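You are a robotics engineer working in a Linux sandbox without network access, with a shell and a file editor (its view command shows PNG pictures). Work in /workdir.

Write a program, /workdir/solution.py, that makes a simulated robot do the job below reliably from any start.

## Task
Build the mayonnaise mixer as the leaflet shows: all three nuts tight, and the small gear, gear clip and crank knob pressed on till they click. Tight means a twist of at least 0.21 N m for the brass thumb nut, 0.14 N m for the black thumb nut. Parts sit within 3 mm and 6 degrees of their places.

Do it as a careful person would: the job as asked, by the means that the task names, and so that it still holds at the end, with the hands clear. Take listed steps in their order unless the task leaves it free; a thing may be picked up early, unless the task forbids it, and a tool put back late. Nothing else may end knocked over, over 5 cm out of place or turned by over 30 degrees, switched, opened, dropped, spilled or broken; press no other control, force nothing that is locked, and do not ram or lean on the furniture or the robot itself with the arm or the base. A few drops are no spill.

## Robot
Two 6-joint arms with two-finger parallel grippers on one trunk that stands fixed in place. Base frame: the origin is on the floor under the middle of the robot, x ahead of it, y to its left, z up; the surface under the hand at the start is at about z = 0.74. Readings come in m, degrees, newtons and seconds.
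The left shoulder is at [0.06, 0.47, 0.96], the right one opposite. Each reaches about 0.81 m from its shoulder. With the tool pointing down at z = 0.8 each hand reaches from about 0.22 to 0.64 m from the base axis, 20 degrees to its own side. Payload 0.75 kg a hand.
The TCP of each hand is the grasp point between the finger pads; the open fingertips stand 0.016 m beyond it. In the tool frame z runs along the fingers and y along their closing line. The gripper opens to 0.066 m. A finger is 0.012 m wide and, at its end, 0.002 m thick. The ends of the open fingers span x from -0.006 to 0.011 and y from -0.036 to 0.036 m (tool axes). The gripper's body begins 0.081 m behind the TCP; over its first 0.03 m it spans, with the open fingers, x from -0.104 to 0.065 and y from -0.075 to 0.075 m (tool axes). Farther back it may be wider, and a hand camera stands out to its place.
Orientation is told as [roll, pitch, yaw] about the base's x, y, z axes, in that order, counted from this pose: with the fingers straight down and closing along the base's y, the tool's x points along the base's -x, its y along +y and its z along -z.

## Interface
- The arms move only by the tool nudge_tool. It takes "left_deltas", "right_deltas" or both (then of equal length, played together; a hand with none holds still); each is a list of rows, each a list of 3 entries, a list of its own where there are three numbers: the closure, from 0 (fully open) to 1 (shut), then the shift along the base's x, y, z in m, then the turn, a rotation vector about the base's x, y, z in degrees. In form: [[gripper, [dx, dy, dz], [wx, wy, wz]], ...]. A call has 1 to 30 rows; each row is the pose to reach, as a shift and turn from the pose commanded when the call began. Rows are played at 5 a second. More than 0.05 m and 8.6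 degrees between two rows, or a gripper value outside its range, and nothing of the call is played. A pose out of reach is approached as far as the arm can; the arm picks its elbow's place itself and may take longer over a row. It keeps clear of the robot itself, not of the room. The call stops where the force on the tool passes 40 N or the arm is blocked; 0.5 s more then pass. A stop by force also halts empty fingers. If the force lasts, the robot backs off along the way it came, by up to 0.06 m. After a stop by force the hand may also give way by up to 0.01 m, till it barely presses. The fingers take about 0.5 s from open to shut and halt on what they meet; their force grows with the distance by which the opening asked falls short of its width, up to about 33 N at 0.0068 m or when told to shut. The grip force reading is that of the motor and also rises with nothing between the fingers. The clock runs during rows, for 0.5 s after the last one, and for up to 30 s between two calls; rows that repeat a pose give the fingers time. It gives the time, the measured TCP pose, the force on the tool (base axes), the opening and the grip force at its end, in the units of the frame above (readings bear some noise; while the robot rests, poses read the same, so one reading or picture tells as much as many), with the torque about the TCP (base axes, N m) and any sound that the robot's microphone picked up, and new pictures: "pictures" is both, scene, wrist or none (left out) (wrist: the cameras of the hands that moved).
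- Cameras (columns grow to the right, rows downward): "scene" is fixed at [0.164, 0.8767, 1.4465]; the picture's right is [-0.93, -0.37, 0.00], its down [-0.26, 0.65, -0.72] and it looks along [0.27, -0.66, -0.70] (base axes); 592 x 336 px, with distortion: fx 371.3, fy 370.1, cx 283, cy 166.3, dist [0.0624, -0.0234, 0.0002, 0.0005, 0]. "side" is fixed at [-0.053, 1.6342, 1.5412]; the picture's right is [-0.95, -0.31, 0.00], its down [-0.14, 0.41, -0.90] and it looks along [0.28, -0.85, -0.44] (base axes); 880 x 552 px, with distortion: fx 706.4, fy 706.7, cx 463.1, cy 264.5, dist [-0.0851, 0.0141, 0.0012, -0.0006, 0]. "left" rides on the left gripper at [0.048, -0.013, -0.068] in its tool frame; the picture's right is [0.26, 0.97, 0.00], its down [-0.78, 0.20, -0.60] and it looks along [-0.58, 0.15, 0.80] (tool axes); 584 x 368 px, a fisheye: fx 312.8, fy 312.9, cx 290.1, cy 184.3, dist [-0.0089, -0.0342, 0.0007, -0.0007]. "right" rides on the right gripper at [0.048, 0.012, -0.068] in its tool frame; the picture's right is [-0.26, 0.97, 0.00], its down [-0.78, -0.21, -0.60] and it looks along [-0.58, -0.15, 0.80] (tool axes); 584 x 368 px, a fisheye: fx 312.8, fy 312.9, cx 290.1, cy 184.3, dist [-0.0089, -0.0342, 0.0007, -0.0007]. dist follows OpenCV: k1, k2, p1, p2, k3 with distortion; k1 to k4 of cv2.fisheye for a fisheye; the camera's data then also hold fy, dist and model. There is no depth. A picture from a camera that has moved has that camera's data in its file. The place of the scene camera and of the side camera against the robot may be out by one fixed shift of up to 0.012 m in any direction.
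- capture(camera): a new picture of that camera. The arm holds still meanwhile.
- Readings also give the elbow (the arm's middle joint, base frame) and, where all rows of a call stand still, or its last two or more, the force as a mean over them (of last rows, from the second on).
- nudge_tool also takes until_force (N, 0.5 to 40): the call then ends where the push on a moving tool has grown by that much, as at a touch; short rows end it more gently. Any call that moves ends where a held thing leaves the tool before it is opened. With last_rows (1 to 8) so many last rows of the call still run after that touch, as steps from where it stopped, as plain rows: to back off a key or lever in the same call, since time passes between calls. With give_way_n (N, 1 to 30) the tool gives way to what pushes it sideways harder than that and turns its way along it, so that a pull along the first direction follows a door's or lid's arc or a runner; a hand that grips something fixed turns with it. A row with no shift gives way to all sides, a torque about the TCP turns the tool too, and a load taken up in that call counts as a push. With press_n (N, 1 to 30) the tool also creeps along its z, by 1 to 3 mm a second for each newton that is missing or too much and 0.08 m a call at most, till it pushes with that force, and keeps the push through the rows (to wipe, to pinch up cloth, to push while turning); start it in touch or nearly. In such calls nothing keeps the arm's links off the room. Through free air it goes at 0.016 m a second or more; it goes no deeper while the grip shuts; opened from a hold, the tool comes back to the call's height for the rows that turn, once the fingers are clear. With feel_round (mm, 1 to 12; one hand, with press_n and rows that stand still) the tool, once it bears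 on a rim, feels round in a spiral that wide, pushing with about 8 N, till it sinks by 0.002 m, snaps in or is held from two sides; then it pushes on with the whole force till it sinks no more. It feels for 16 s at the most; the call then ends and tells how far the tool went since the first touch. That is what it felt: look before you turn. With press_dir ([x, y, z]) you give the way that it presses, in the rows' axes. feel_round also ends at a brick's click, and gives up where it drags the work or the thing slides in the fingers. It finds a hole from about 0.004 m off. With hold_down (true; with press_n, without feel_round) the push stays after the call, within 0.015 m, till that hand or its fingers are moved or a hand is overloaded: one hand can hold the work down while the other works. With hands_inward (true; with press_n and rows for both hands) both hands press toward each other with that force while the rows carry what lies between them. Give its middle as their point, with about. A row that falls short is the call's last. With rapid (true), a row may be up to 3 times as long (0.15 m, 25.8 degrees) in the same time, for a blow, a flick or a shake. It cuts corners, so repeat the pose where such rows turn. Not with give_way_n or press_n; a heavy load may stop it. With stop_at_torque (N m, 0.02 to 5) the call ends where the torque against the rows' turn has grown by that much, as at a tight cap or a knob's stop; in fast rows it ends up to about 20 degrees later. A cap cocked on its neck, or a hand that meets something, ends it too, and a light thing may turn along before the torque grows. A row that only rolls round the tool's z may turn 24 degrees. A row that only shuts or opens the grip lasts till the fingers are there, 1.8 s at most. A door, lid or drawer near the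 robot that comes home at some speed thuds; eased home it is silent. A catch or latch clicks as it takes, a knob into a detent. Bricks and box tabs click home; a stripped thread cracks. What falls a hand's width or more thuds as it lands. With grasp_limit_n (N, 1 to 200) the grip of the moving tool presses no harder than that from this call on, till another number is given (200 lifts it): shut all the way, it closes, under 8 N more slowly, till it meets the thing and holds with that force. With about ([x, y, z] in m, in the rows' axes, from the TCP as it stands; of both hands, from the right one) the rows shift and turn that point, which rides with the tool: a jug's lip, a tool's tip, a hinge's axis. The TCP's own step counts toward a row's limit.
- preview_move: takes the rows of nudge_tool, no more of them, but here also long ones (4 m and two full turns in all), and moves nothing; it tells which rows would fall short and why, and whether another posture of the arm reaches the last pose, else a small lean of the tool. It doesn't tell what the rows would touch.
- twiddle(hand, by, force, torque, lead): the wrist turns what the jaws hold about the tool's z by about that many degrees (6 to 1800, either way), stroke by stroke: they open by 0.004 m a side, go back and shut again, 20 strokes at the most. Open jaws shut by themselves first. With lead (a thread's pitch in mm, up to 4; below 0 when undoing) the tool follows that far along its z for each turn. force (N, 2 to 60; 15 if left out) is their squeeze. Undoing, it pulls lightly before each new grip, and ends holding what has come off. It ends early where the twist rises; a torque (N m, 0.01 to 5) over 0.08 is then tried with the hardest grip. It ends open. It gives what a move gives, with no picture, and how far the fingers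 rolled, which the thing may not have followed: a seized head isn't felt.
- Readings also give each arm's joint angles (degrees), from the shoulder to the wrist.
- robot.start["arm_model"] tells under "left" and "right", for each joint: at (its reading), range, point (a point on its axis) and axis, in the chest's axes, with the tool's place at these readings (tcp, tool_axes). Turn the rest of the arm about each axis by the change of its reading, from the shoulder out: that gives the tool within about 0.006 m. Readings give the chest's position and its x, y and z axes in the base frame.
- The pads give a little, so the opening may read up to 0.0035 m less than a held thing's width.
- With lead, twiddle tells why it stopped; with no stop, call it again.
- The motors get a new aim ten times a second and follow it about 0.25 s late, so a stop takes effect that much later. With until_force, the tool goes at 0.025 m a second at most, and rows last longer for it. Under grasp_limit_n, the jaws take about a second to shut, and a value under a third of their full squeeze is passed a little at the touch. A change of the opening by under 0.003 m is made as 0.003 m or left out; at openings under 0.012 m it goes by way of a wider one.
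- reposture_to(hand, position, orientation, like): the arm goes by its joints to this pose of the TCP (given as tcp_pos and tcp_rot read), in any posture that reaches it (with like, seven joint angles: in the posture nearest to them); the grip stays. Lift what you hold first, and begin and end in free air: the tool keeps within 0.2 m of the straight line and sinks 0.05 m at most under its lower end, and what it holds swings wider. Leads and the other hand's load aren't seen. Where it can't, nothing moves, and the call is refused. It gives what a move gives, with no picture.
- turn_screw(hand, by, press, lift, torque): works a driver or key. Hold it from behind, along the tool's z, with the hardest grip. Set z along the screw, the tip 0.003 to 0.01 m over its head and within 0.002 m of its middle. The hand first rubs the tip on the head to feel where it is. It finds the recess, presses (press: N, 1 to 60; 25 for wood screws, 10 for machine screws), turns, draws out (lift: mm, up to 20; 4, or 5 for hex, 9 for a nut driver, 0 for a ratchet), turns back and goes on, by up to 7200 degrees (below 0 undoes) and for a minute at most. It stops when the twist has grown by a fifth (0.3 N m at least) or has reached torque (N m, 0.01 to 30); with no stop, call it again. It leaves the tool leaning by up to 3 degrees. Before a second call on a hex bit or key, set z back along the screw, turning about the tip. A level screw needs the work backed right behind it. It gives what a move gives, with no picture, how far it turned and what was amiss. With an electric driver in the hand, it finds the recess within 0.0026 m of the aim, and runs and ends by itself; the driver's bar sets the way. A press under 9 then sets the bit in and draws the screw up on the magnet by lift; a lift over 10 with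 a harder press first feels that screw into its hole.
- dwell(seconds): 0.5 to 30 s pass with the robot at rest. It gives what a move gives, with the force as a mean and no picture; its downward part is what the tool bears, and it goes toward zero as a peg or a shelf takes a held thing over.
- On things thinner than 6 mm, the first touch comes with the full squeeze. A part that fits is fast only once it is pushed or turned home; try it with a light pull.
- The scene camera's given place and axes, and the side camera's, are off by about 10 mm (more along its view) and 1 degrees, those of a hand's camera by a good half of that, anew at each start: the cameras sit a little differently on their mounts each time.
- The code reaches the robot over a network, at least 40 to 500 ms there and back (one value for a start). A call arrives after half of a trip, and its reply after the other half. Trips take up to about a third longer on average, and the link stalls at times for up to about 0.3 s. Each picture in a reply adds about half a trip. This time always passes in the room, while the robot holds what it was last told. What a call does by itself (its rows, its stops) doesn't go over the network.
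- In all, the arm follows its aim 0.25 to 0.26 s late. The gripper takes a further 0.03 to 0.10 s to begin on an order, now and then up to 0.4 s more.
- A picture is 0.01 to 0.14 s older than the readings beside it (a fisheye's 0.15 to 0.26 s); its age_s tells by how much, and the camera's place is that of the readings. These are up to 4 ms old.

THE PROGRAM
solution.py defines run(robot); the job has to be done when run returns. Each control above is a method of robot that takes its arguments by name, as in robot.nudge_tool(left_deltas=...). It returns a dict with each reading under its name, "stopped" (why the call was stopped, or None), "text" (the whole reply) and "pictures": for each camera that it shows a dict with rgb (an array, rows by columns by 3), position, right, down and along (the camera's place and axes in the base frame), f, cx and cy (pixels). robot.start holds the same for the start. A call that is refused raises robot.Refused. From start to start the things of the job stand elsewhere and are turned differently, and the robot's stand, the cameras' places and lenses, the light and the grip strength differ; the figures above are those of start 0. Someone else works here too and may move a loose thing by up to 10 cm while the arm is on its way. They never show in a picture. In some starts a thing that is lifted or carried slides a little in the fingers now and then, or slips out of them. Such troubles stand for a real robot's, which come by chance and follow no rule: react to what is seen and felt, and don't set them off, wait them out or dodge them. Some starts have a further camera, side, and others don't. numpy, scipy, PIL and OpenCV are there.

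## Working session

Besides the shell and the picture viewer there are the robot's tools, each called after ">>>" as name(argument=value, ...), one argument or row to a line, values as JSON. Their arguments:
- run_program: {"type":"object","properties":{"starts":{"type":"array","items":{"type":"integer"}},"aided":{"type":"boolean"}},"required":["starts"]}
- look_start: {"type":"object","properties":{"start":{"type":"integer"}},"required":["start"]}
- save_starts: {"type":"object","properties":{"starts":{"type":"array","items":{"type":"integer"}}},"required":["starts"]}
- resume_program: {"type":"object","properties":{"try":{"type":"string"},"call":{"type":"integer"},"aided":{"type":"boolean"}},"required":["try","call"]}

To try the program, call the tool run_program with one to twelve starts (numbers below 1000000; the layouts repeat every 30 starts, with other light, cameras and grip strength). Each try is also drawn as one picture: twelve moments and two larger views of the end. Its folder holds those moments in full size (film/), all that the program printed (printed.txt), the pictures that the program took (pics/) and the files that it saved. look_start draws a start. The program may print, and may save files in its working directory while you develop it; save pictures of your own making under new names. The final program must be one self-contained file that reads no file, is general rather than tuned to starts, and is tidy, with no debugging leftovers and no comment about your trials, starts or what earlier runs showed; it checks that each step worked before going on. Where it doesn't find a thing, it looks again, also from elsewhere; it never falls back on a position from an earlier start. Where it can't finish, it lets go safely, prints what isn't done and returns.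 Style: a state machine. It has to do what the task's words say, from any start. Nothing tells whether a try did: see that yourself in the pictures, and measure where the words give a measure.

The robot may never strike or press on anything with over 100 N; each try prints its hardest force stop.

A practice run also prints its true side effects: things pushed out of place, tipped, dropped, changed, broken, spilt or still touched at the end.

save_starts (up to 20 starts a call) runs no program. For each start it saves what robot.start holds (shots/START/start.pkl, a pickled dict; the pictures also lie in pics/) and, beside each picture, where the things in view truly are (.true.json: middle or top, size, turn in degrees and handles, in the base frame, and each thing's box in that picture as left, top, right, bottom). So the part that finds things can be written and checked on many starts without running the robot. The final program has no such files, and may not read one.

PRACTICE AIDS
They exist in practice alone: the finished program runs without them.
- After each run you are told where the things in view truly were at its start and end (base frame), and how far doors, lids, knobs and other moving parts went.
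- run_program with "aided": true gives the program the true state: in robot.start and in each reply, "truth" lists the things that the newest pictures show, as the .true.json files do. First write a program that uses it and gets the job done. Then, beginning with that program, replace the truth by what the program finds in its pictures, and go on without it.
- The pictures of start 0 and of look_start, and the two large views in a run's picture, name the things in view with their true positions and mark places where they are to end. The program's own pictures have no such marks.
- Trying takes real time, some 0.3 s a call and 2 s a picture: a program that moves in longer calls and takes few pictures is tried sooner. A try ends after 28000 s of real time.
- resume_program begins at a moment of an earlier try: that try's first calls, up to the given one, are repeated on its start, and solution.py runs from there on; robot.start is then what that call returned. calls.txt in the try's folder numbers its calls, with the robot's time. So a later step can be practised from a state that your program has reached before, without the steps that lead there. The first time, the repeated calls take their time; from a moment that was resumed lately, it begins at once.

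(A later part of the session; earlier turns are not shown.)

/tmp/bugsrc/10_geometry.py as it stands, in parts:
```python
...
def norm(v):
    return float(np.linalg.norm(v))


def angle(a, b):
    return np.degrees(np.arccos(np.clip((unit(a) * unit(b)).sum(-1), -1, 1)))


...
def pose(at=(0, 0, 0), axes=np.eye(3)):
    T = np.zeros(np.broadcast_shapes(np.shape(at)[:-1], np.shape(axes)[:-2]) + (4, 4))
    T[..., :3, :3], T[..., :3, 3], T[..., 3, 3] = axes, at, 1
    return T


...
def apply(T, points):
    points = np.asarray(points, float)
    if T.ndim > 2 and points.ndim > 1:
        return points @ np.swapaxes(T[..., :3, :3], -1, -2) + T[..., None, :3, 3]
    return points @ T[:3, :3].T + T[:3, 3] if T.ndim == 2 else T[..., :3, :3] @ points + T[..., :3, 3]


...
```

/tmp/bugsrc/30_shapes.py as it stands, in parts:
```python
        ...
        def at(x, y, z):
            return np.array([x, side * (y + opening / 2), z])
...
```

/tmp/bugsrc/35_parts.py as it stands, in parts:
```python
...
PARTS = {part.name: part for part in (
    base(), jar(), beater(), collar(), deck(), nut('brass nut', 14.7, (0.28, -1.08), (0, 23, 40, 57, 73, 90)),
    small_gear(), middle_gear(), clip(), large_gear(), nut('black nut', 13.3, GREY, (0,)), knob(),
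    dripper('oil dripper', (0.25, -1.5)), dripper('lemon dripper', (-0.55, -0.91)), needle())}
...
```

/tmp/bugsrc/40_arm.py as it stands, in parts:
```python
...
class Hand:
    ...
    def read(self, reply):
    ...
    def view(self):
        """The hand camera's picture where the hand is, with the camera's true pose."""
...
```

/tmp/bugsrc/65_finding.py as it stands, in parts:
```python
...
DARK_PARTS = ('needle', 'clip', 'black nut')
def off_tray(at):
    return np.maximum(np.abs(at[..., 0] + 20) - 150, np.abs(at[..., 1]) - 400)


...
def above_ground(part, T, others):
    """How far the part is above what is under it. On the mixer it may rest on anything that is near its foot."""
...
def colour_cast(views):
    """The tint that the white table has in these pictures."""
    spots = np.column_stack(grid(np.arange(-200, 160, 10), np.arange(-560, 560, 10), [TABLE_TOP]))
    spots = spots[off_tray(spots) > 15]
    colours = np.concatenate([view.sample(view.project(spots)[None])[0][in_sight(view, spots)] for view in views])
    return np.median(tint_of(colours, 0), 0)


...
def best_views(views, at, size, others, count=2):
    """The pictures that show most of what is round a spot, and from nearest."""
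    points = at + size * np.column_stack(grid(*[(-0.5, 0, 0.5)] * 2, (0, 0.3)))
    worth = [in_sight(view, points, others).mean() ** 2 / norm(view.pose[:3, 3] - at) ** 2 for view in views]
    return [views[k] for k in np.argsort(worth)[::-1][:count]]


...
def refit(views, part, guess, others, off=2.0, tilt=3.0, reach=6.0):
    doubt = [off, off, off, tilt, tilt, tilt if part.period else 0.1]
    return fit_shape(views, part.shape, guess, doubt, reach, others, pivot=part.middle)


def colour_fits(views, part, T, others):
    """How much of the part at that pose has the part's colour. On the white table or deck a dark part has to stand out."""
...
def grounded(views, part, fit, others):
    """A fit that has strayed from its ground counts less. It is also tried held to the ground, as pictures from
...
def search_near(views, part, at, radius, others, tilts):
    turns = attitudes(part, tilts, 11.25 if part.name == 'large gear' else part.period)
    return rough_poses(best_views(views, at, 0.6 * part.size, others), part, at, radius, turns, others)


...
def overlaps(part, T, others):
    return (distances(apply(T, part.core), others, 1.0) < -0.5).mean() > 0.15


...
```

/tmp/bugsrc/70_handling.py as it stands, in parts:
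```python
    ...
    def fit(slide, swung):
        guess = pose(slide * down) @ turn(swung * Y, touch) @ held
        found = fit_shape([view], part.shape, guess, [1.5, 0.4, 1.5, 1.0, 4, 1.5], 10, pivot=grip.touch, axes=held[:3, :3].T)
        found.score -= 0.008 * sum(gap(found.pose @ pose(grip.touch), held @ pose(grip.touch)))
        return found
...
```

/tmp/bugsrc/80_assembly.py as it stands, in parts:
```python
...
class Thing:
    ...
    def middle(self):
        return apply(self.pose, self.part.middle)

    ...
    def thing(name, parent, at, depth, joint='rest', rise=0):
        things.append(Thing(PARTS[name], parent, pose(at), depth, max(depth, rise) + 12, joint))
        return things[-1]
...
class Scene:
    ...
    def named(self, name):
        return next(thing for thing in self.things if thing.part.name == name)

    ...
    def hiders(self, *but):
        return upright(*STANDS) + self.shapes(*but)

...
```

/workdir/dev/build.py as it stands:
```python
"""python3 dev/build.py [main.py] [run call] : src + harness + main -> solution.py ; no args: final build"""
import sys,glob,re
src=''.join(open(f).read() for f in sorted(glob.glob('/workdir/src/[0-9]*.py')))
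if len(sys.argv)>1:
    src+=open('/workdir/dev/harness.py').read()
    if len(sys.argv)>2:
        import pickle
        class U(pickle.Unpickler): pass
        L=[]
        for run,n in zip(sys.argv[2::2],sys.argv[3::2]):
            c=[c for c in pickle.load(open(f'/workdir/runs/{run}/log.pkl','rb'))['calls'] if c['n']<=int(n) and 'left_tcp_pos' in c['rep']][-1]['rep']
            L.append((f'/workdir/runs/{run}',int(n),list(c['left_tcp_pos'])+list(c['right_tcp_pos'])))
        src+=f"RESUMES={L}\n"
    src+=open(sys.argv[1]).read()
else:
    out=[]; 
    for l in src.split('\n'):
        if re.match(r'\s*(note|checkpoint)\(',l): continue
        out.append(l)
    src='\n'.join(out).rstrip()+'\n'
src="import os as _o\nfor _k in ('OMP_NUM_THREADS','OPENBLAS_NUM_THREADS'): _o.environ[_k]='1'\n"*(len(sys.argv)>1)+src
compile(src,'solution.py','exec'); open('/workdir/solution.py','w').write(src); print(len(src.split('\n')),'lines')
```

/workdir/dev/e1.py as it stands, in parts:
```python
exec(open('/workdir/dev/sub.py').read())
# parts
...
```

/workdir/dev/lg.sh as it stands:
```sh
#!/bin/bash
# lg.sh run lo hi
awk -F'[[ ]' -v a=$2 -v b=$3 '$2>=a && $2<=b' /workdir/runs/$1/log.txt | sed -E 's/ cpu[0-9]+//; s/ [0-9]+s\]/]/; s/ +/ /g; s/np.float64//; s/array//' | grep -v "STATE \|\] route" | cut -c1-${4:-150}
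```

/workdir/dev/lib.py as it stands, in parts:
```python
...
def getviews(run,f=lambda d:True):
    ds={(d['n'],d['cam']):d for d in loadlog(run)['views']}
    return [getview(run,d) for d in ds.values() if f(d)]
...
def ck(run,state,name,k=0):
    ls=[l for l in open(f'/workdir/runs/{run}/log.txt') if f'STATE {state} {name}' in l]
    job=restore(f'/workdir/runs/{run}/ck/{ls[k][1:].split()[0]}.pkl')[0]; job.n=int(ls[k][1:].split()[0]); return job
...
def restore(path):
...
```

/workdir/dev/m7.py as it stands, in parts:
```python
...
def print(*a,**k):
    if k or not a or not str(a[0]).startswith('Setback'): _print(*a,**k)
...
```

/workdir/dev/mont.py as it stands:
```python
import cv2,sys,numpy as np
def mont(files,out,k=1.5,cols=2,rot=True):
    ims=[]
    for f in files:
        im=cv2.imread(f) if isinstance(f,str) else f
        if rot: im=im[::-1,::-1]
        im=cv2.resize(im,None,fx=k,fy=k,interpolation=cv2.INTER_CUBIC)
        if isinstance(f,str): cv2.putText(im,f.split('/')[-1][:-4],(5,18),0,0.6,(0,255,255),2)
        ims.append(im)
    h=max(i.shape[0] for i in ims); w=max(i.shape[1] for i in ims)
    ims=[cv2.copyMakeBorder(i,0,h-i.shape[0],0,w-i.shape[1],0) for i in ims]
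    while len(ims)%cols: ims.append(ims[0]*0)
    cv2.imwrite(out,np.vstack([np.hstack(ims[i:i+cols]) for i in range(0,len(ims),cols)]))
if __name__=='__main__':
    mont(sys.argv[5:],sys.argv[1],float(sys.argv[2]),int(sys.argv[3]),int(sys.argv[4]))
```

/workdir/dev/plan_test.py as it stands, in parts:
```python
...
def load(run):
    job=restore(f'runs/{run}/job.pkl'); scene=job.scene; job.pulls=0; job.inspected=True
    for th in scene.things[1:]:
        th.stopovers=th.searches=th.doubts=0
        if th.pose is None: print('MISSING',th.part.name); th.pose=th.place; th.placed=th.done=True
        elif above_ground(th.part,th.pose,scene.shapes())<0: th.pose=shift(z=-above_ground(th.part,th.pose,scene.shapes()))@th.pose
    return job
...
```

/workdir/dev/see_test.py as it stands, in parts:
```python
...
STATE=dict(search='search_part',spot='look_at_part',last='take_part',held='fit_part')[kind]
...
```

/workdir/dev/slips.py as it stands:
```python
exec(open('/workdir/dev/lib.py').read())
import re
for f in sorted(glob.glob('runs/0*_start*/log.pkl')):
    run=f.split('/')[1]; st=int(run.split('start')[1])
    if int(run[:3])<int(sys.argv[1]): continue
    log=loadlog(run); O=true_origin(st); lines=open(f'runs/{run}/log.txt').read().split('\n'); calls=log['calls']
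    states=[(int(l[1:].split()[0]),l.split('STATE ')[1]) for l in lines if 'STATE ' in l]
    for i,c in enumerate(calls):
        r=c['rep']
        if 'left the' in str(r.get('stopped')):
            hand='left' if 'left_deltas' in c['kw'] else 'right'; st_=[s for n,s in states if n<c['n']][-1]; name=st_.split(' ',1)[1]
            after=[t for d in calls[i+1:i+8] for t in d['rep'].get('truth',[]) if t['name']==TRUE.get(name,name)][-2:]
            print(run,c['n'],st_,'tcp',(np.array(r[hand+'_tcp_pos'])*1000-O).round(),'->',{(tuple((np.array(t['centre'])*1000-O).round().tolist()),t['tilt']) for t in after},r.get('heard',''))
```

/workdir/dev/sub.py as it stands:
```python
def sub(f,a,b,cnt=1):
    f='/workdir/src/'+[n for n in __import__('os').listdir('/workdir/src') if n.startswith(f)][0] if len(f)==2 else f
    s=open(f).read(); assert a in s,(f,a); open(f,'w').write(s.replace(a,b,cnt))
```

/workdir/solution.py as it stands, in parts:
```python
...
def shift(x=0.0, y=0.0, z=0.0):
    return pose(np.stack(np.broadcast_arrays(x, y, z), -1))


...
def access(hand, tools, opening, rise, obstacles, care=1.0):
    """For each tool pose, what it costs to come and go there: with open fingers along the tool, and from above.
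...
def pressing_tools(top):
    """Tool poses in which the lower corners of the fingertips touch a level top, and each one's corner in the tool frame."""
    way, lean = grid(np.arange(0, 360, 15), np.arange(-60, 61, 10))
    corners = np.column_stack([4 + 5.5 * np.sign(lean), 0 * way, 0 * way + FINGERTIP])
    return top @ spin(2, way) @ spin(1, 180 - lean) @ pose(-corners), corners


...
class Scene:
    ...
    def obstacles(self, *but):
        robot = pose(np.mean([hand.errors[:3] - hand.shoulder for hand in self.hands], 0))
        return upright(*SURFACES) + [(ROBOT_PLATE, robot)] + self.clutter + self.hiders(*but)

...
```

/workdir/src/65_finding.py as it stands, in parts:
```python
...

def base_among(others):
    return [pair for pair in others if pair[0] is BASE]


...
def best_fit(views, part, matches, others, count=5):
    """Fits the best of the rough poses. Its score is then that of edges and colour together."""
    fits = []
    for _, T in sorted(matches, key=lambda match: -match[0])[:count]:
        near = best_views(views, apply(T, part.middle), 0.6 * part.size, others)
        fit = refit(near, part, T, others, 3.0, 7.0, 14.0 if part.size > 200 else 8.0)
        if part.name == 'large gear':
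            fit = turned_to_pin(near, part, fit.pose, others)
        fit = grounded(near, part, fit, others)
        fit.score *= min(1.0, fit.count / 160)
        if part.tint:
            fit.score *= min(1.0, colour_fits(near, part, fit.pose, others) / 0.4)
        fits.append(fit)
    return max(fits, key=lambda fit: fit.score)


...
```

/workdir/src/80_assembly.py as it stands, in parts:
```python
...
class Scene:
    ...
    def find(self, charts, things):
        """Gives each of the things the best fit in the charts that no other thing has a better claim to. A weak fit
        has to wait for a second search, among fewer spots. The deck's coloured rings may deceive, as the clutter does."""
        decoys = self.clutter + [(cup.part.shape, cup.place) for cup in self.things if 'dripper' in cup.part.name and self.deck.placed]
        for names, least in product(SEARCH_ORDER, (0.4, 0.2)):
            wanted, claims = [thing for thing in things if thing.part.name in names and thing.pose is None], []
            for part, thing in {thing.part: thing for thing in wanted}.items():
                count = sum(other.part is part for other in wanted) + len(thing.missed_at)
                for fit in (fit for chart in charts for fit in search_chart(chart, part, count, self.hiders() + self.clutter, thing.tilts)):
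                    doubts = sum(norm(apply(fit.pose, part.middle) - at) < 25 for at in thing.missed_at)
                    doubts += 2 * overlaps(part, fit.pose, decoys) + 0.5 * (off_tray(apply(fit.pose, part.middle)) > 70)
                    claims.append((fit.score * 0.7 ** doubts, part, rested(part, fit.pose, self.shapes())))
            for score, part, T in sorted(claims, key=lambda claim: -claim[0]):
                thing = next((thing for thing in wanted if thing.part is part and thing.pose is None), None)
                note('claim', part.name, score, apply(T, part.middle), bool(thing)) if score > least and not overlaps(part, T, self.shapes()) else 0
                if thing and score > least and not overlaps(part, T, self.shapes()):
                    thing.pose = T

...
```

```bash
cd /workdir; export OMP_NUM_THREADS=1 OPENBLAS_NUM_THREADS=1; cat > /tmp/chk.py <<'E'
exec(open('/workdir/dev/lib.py').read())
for run in ['036_start335','036_start351','035_start304','035_start306','036_start336','036_start345','036_start333','036_start337']:
    job=ck(run,'choose_part','')
    for th in job.scene.things:
        if th.part.name=='needle':
            ends=apply(th.pose,[(0,0,0),(0,0,th.part.shape.skin[:,2].max())])
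            print(run,th.middle.round(),ends.round().tolist(),off_tray(ends).round(),round(above_ground(th.part,th.pose,job.scene.hiders(th)),1), np.abs(off_tray(apply(th.pose,th.part.shape.skin))).mean().round(1))
E
python3 /tmp/chk.py; grep -n "needle" src/30_shapes.py src/35_parts.py; grep -n "TRAY" src/3*.py
```

```text
036_start335 [124. 492.  -4.] [[166.0, 518.0, -10.0], [116.0, 487.0, -3.0]] [118.  87.] 0.0 101.1
036_start335 [128. -47.  14.] [[80.0, -50.0, 2.0], [138.0, -47.0, 16.0]] [-50.   8.] 0.0 22.8
036_start351 [-117.  306.    8.] [[-150.0, 269.0, 2.0], [-110.0, 313.0, 9.0]] [-20. -60.] 0.0 41.6
036_start351 [127.  41.  18.] [[79.0, 41.0, 2.0], [136.0, 40.0, 21.0]] [-51.   6.] 0.0 22.8
035_start304 [-165.  243.    8.] [[-141.0, 287.0, 4.0], [-170.0, 234.0, 9.0]] [-29.  -0.] 0.0 14.2
035_start304 [ 128. -105.   17.] [[80.0, -105.0, 2.0], [137.0, -105.0, 20.0]] [-50.   7.] 0.0 22.6
035_start306 [-86. 327.   8.] [[-82.0, 278.0, 3.0], [-87.0, 337.0, 9.0]] [-88. -63.] 0.0 77.4
035_start306 [ 132. -262.   11.] [[83.0, -262.0, 2.0], [142.0, -262.0, 13.0]] [-47.  12.] 0.0 22.0
036_start336 [-86. 327.   8.] [[-82.0, 278.0, 2.0], [-87.0, 337.0, 9.0]] [-88. -63.] 0.0 77.3
036_start336 [-167.  275.   12.] [[-123.0, 254.0, 2.0], [-176.0, 280.0, 14.0]] [-47.   6.] 0.0 21.3
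036_start345 [  3. 271.   8.] [[-46.0, 268.0, 4.0], [13.0, 271.0, 9.0]] [-124. -117.] 0.0 123.9
036_start345 [-153.  267.   13.] [[-201.0, 267.0, 26.0], [-143.0, 267.0, 10.0]] [ 31. -27.] 3.0 22.5
036_start333 [ 48. 427.  -4.] [[20.0, 468.0, -10.0], [54.0, 419.0, -3.0]] [68. 19.] 0.0 41.7
036_start333 [-182.  343.   -2.] [[-146.0, 311.0, 11.0], [-189.0, 349.0, -5.0]] [-24.  19.] 0.0 16.8
036_start337 [-161.  384.    9.] [[-181.0, 427.0, -9.0], [-157.0, 376.0, 12.0]] [ 27. -13.] 0.0 14.8
036_start337 [-68. 295.   8.] [[-22.0, 276.0, 2.0], [-77.0, 299.0, 10.0]] [-124.  -93.] 0.0 108.2
src/35_parts.py:163:def needle():
src/35_parts.py:168:    return Part('needle', s, by_head + by_shaft, GREY, tilts=(0, 70, 83, 96, 109, 180), rests=(83, 120))
src/35_parts.py:191:    dripper('oil dripper', (0.25, -1.5)), dripper('lemon dripper', (-0.55, -0.91)), needle())}
src/30_shapes.py:73:BASE, TRAY, STANDS = base_shape(), tray_shape(), stand_shapes()
```

```bash
cd /workdir; export OMP_NUM_THREADS=1 OPENBLAS_NUM_THREADS=1; python3 - <<'E'
exec(open('/workdir/dev/sub.py').read())
sub('80','''                    doubts = sum(norm(apply(fit.pose, part.middle) - at) < 25 for at in thing.missed_at)
                    doubts += 2 * overlaps(part, fit.pose, decoys) + 0.5 * (off_tray(apply(fit.pose, part.middle)) > 70)
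''','''                    middle = apply(fit.pose, part.middle)
                    doubts = sum(norm(middle - at) < 25 for at in thing.missed_at) + 2 * overlaps(part, fit.pose, decoys)
                    doubts += 0.5 * (off_tray(middle) > 70) + (part.name in DARK_PARTS and on_far_rim(middle))
''')
sub('80','''The deck's coloured rings may deceive, as the clutter does."""''','''The deck's coloured rings may deceive, as the clutter
        and the tray's rim do."""''')
sub('65','''def base_among(others):''','''def on_far_rim(at):
    return at[0] > 100 and abs(off_tray(at)) < 8


def base_among(others):''')
E
(python3 dev/find_test.py 036_start351 036_start336 > /tmp/f1.txt 2>&1 &  python3 dev/find_test.py 036_start335 035_start304 > /tmp/f2.txt 2>&1; wait); cat /tmp/f1.txt /tmp/f2.txt; bash dev/lg.sh 036_start354 383 420 200 | head -40;  bash dev/lg.sh 036_start333 462 472 200 | head -40; bash dev/lg.sh 036_start345 495 512 200 | head -40
```

```text
351 98s weak: needle 0.40 | false: |
336 99s weak: middle gear 0.24 needle 0.38 | false: needle 0.32[-79 668] | middle gear off 12 tilt 32/0
335 92s weak: needle 0.41 | false: |
304 100s weak: needle 0.42 needle 0.38 | false: clip 0.43[-156  355] |
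[383] CRASH Traceback (most recent call last):
[383] SKIPPED clip TRUE [-95 -73 8] z [-2 19] tilt 90
[386] spot large gear 0.76 949 [-0.63 -0.46 -0.22] 0.29 -0.43
[386] plan left inf least 1.57 inf lean 0 [ 0. 0. 19.] 35.6
[386] SETBACK there is no way to move the large gear
[388] spot large gear 0.72 931 [ 0.44 0.26 -0.24] 0.69 -0.75
[388] plan left inf least 1.57 inf lean 0 [ 0. 0. 19.] 35.6
[388] SETBACK there is no way to move the large gear
[390] spot large gear 0.6 946 [-0.48 0.3 -0.75] 0.55 -1.16
[390] plan left inf least 1.57 inf lean 0 [ 0. 0. 19.] 35.6
[390] SETBACK there is no way to move the large gear
[392] spot large gear 0.65 952 [ 0.29 0.01 -0.65] 0.52 -1.03
[392] plan left inf least 1.57 inf lean 0 [ 0. 0. 19.] 35.6
[392] SETBACK there is no way to move the large gear
[392] SETBACK the large gear is not where it was
[396] CRASH Traceback (most recent call last):
[396] SKIPPED large gear TRUE [-116 -189 11] z [ 0 23] tilt 0
[398] spot black nut 0.66 342 [ 0.13 -0.46 -2.69] 1.51 -2.91
[398] spot knob 0.67 385 [1.85 0.43 0.8 ] 0.11 0.78
[398] plan left inf least 1.42 4.0 lean 0 [ 0. 0. 10.5] 40.6
[398] stopover 12.3 ('left', 36, ([-111., 225., 13.]), (90.0))
[400] last look 0.59 164 [ 0.01 2.22 -0.61 -0.17 -1.04 -0. ]
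[405] gripped 25.2 26.6 [ 0.74 -0.36 0.71 0.23 0.58 0.17] 25.4
[406] in hand 0.45 106 25.2 [ 1.62 0.25 -2.4 -0.63 -0.05 -1.21]
[409] in hand 0.69 105 25.2 [-1.42 0.25 2.17 -0.27 0.34 -0.6 ]
[411] put down [ 1.55 -0.72 -0.52 0.24 1.61 0.07]
[416] spot black nut 0.23 334 [ 2.44 -6.12 -2.47] 20.67 -1.04
[418] spot black nut 0.35 341 [ 1.92 -6.32 -1.89] 6.58 0.87
[418] plan left 6.47 least 1.21 4.0 lean -60 [ 0. 0. 10.5] 40.6
[419] last look 0.16 193 [ 0.05 -0.11 -0.49 -1.99 2.1 0.03]
[419] SETBACK the black nut is not before the fingers
[462] spot knob 0.58 488 [-0.65 -0.32 0.07] 84.16 0.08
[462] plan right 6.76 least 2.74 1.57 lean 76 [ 0. 0. 42.] 30
[464] last look 0.58 215 [-1.71 -1.61 -0.24 0.2 0.05 -0.08]
[470] SETBACK the fingers are held up at the knob
[497] gripped 28.1 29.8 [ 0.07 -0.68 0.5 -0.13 -0.19 -0.14] 31.9
[498] in hand 0.7 205 28.1 [ 0.16 0.43 -0.35 0.11 0.02 -0.17]
[500] in hand 0.67 204 28.1 [ 0.08 -0.02 -0.06 -0.07 -0.49 0.09]
[500] parent 0.63 321 [-0.23 0.26 -0.05 -0.3 0.11 -0.22]
[502] aimed [-0.13 -0.1 13.84 -0.1 -1.04 0.07]
[503] entering 0 1.5 [ 1.39 -2.02]
[504] entering 2 1.57 [ 0.78 -1.14]
[505] entering 3.5 0.93 [-0.95 0.24]
[506] entering 5 -0.09 [-2.5 0.62]
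[507] SETBACK the oil dripper does not go on
[511] in hand 0.52 197 27.7 [-2.4 0.08 1.25 0.76 15.11 -0.78]
[512] in hand 0.71 198 27.7 [ 0.42 0.08 -0.67 -0.11 -0.94 0.23]
[512] mixer 0.82 358 [-0.66 0.56 -0.09 -0.06 0.17 -0.11] base [0.88 1.04] 0.41
[512] parent 0.82 356 [-0.62 0.61 -0.02 -0.06 0.21 -0.12]
```

```bash
cd /workdir; for r in runs/036_start336 runs/035_start306 runs/*_start66 runs/*_start36 runs/*start156; do echo $r; grep -h "claim middle\|spot middle" $r/log.txt | cut -c1-150 | head -5; done; python3 - <<'E'
import pickle
L=pickle.load(open('/workdir/runs/036_start336/log.pkl','rb'))
for c in L['calls'][:60]:
    t=[t for t in c['rep'].get('truth',[]) if 'middle' in t['name'] or 'idler' in t['name']]
    if t: print(c['n'],t[0]['centre'],t[0]['tilt']); break
E
```

```text
runs/036_start336
[42 146s cpu21] claim middle gear 0.24 [ 252.14 -283.51    4.03] True
[358 1028s cpu173] spot middle gear 0.78 422 [  3.38   0.28 -10.5 ] 0.49 0.48
runs/035_start306
[42 135s cpu20] claim middle gear 0.63 [ 255.62 -282.66   -7.15] True
[259 713s cpu205] spot middle gear 0.81 209 [ 0.63 -0.52  2.4 ] 0.62 2.16
[309 823s cpu211] spot middle gear 0.85 418 [-0.78  0.41 -0.72] 0.46 1.5
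runs/026_start66
[42 129s cpu23] claim middle gear 0.56 [ 256.32 -281.43   -7.15] True
[378 962s cpu135] spot middle gear 0.86 358 [-0.32 -0.09  0.19] 0.59 -0.04
runs/019_start36
[42 125s cpu12] claim middle gear 0.6 [ 256.23 -282.72   -7.15] True
[65 232s cpu42] spot middle gear 0.8 423 [-0.3  -0.06  0.6 ] 0.47 0.42
runs/031_start156
[42 135s cpu22] claim middle gear 0.54 [ 256.25 -281.7    -7.15] True
[431 1212s cpu456] spot middle gear 0.83 391 [0.26 0.19 1.48] 0.34 1.35
1 [0.721, -0.383, 0.745] 0
```

```bash
cd /workdir; export OMP_NUM_THREADS=1 OPENBLAS_NUM_THREADS=1; cat > /tmp/chk.py <<'E'
exec(open('/workdir/dev/lib.py').read())
for run in ['036_start336','035_start306']:
    job=ck(run,'survey',''); scene=job.scene
    vs=getviews(run,lambda d:d['tag']=='survey' or isinstance(d['tag'],tuple) and d['tag'][0]=='survey')
    for v in vs: v.hand=[h for h in scene.hands if h.name==v.d['cam']][0]; v.cast=v.hand.cast
    for hand in scene.hands: hand.cast[:] = colour_cast([view for view in vs if view.hand is hand])
    j2=ck(run,'choose_part',''); others=j2.scene.hiders(j2.scene.named('middle gear'))+j2.scene.clutter
    part=PARTS['middle gear']; at=np.array([256,-283,-7.])
    m=search_near(vs,part,at,18,others,part.tilts)
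    for s,T in sorted(m,key=lambda m:-m[0])[:5]:
        near=best_views(vs,apply(T,part.middle),0.6*part.size,others)
        f=refit(near,part,T,others,3.0,7.0,8.0); a=(round(f.score,2),f.count,apply(f.pose,part.middle).round(1),round(float(angle(f.pose[:3,2],Z))))
        g=grounded(near,part,f,others)
        print(run,round(s,2),apply(T,part.middle).round(),round(float(angle(T[:3,2],Z))),a,round(g.score,2),g.count,apply(g.pose,part.middle).round(1),round(colour_fits(near,part,g.pose,others),2),[v.d['n'] for v in near])
E
python3 /tmp/chk.py
```

```text
036_start336 0.5 [ 252. -284.    4.] 33 (0.29, 394, array([ 251.8, -283.7,    5.8]), 32) 0.29 394 [ 251.8 -283.7    5.8] 0.79 [26, 27]
036_start336 0.49 [ 252. -283.   -3.] 10 (0.54, 422, array([ 254.8, -281.9,   -6.9]), 0) 0.54 422 [ 254.8 -281.9   -6.9] 0.78 [26, 27]
036_start336 0.48 [ 251. -285.    4.] 33 (0.24, 291, array([ 250.5, -286.1,    1.7]), 43) 0.25 299 [ 246.4 -287.5    6.7] 0.78 [26, 27]
036_start336 0.48 [ 251. -285.    4.] 33 (0.23, 284, array([ 251.1, -286. ,    1. ]), 47) 0.25 298 [ 246.  -287.6    7.4] 0.78 [26, 27]
036_start336 0.48 [ 252. -285.    4.] 33 (0.25, 305, array([ 251.4, -284.2,    3.3]), 40) 0.25 305 [ 251.4 -284.2    3.3] 0.78 [26, 27]
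035_start306 0.67 [ 256. -283.   -7.] 0 (0.76, 422, array([ 255.6, -282.7,   -6.9]), 1) 0.76 422 [ 255.6 -282.7   -6.9] 0.82 [26, 25]
035_start306 0.63 [ 256. -283.   -7.] 0 (0.75, 422, array([ 255.6, -282.6,   -6.9]), 1) 0.75 422 [ 255.6 -282.6   -6.9] 0.82 [26, 25]
035_start306 0.63 [ 253. -285.   -3.] 10 (0.75, 422, array([ 255. , -283.2,   -6.1]), 1) 0.75 422 [ 255.  -283.2   -6.1] 0.81 [26, 25]
035_start306 0.63 [ 253. -285.   -3.] 10 (0.76, 422, array([ 255.1, -283.2,   -6. ]), 1) 0.76 422 [ 255.1 -283.2   -6. ] 0.81 [26, 25]
035_start306 0.63 [ 253. -284.   -3.] 10 (0.75, 421, array([ 255.1, -283.1,   -6.1]), 1) 0.75 421 [ 255.1 -283.1   -6.1] 0.81 [26, 25]
```

```bash
cd /workdir; python3 - <<'E'
exec(open('/workdir/dev/sub.py').read())
sub('65','''    """Fits the best of the rough poses. Its score is then that of edges and colour together."""
    fits = []
    for _, T in sorted(matches, key=lambda match: -match[0])[:count]:
''','''    """Fits the best of the rough poses, and an upright one. Its score is then that of edges and colour together."""
    fits, ranked = [], [T for _, T in sorted(matches, key=lambda match: -match[0])]
    for T in ranked[:count] + [T for T in ranked[count:] if T[2, 2] > 0.999][:1]:
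''')
E
diff dev/m6.py dev/m7.py; python3 dev/slips.py 26 2>&1 | tail -30 | cut -c1-160
```

```text
4c4
< MOST_SETBACKS=8
---
> MOST_SETBACKS=12
11,12d10
< def reach_for_nut(s): s.thing.done=True; return s.choose_part
< Assembly.reach_for_nut=reach_for_nut
22c20
<     d=np.r_[0,np.cumsum(np.linalg.norm(np.diff(hand.tool_at(fine)[:,:3,3],axis=0),axis=1))]; n=max(2,int(np.searchsorted(d,RNG.uniform(0.1,0.8)*d[-1])))
---
>     d=np.r_[0,np.cumsum(np.linalg.norm(np.diff(hand.tool_at(fine)[:,:3,3],axis=0),axis=1))]; n=max(2,int(np.searchsorted(d,RNG.uniform(0.3,0.92)*d[-1])))
32c30
<     w=np.array([0,0,1,1,0,3,3,3,3,3,1.5,3,3,1.5,1.5,1.5,1.5]); DROPS.extend(T[k] for k in RNG.choice(len(T),7,False,w/w.sum()))
---
>     w=np.array([0,0,0,0,0,2,2,5,1,4,0,4,1,0.5,0.5,1,1]); DROPS.extend(T[k] for k in RNG.choice(len(T),2,False,w/w.sum()))
026_start68 117 carry_part beater tcp [-144.  140.  198.] -> {((-132.0, 167.0, 61.0), 7)} 
026_start68 134 carry_part beater tcp [-141.  139.  200.] -> {((-135.0, 168.0, 62.0), 10)} 
026_start68 150 carry_part beater tcp [-143.  141.  201.] -> {((-142.0, 173.0, 62.0), 12)} 
026_start68 363 carry_part brass nut tcp [-68. -72. 210.] -> {((-66.0, -154.0, 7.0), 180), ((-173.0, -365.0, 7.0), 0)} thud
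030_start106 402 carry_part large gear tcp [ -67. -159.  236.] -> {((-70.0, -151.0, 11.0), 0)} thud
030_start111 96 put_down collar tcp [-33. 248.  51.] -> {((20.0, 235.0, 7.0), 0)} 
030_start111 111 take_part collar tcp [-30. 243.  51.] -> {((17.0, 233.0, 7.0), 0)} 
030_start111 127 take_part collar tcp [ 42. 186.  51.] -> {((16.0, 231.0, 7.0), 0)} 
030_start111 231 carry_part brass nut tcp [-67. -33. 237.] -> set() thud, thud, thud, thud
030_start127 867 carry_part needle tcp [-54. 275. 160.] -> {((-40.0, 60.0, 147.0), 4), ((-47.0, 343.0, 6.0), 83)} 
035_start302 174 carry_part brass nut tcp [  12. -240.   59.] -> {((9.0, -235.0, 7.0), 0), ((-16.0, 85.0, 133.0), 0)} 
035_start322 81 carry_part beater tcp [-79. 184. 269.] -> {((-33.0, 188.0, 55.0), 15)} 
036_start335 138 take_part brass nut tcp [  12. -390.   59.] -> {((-50.0, -408.0, 1.0), 55), ((3.0, -382.0, 7.0), 0)} 
036_start337 531 press_part knob tcp [ 90.  54. 150.] -> {((105.0, 31.0, 155.0), 0)} 
036_start357 98 carry_part collar tcp [120. 361. 198.] -> {((128.0, 365.0, 4.0), 11)} 
```

```bash
cd /workdir; sed -e 's/^MOST_SETBACKS=8/MOST_SETBACKS=10/' -e 's/RNG.choice(len(T),7,/RNG.choice(len(T),3,/' -e 's/w=np.array(\[0,0,1,1,0,3,3,3,3,3,1.5,3,3,1.5,1.5,1.5,1.5\])/w=np.array([0,0,1,1,0,3,3,4,2,3,1.5,3,2,1,1,1.5,1.5])/' -e 's/RNG.uniform(0.1,0.8)/RNG.uniform(0.1,0.85)/' dev/m6.py > dev/m8.py; diff dev/m6.py dev/m8.py | grep -c '^>'; python3 dev/build.py; python3 dev/lint.py; cp solution.py old/final_l.py; rm -rf old/src_l; cp -r src old/src_l; export OMP_NUM_THREADS=1 OPENBLAS_NUM_THREADS=1; cat > /tmp/chk.py <<'E'
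exec(open('/workdir/dev/lib.py').read())
import subprocess
for l in subprocess.getoutput("grep -H 'STATE press_top' runs/03[0-6]*/log.txt").split('\n')[:2]:
    run=l.split('/')[1]; n=int(l.split('[')[1].split()[0]); job,state=restore(f'runs/{run}/ck/{n}.pkl'); print(run,n,state)
    scene,thing=job.scene,job.thing
    top = thing.pose @ shift(z=thing.part.shape.skin[:, 2].max())
    tools, corners = pressing_tools(top)
    costs = (angle(tools[:, :3, 2], -Z) / 35) ** 2 + [access(hand, shift(z=3) @ tools, 3, 15, scene.obstacles()) for hand in scene.hands]
    print(costs.shape,costs.min())
E
python3 /tmp/chk.py; ONLY="clip" python3 dev/see_test.py search c runs/035_start314; grep -c "STATE press_top" runs/036*/log.txt; python3 dev/build.py dev/m8.py
```

```text
3
2470 lines
unread attrs set()
long []
[]
030_start114 522 press_top
(2, 312) 2.679935862028361
030_start82 668 press_top
(2, 312) 2.18871555774675
runs/036_start333/log.txt:0
runs/036_start334/log.txt:0
runs/036_start335/log.txt:1
runs/036_start336/log.txt:0
runs/036_start337/log.txt:1
runs/036_start343/log.txt:0
runs/036_start345/log.txt:0
runs/036_start347/log.txt:0
runs/036_start349/log.txt:0
runs/036_start351/log.txt:0
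runs/036_start354/log.txt:0
runs/036_start357/log.txt:0
2620 lines
```

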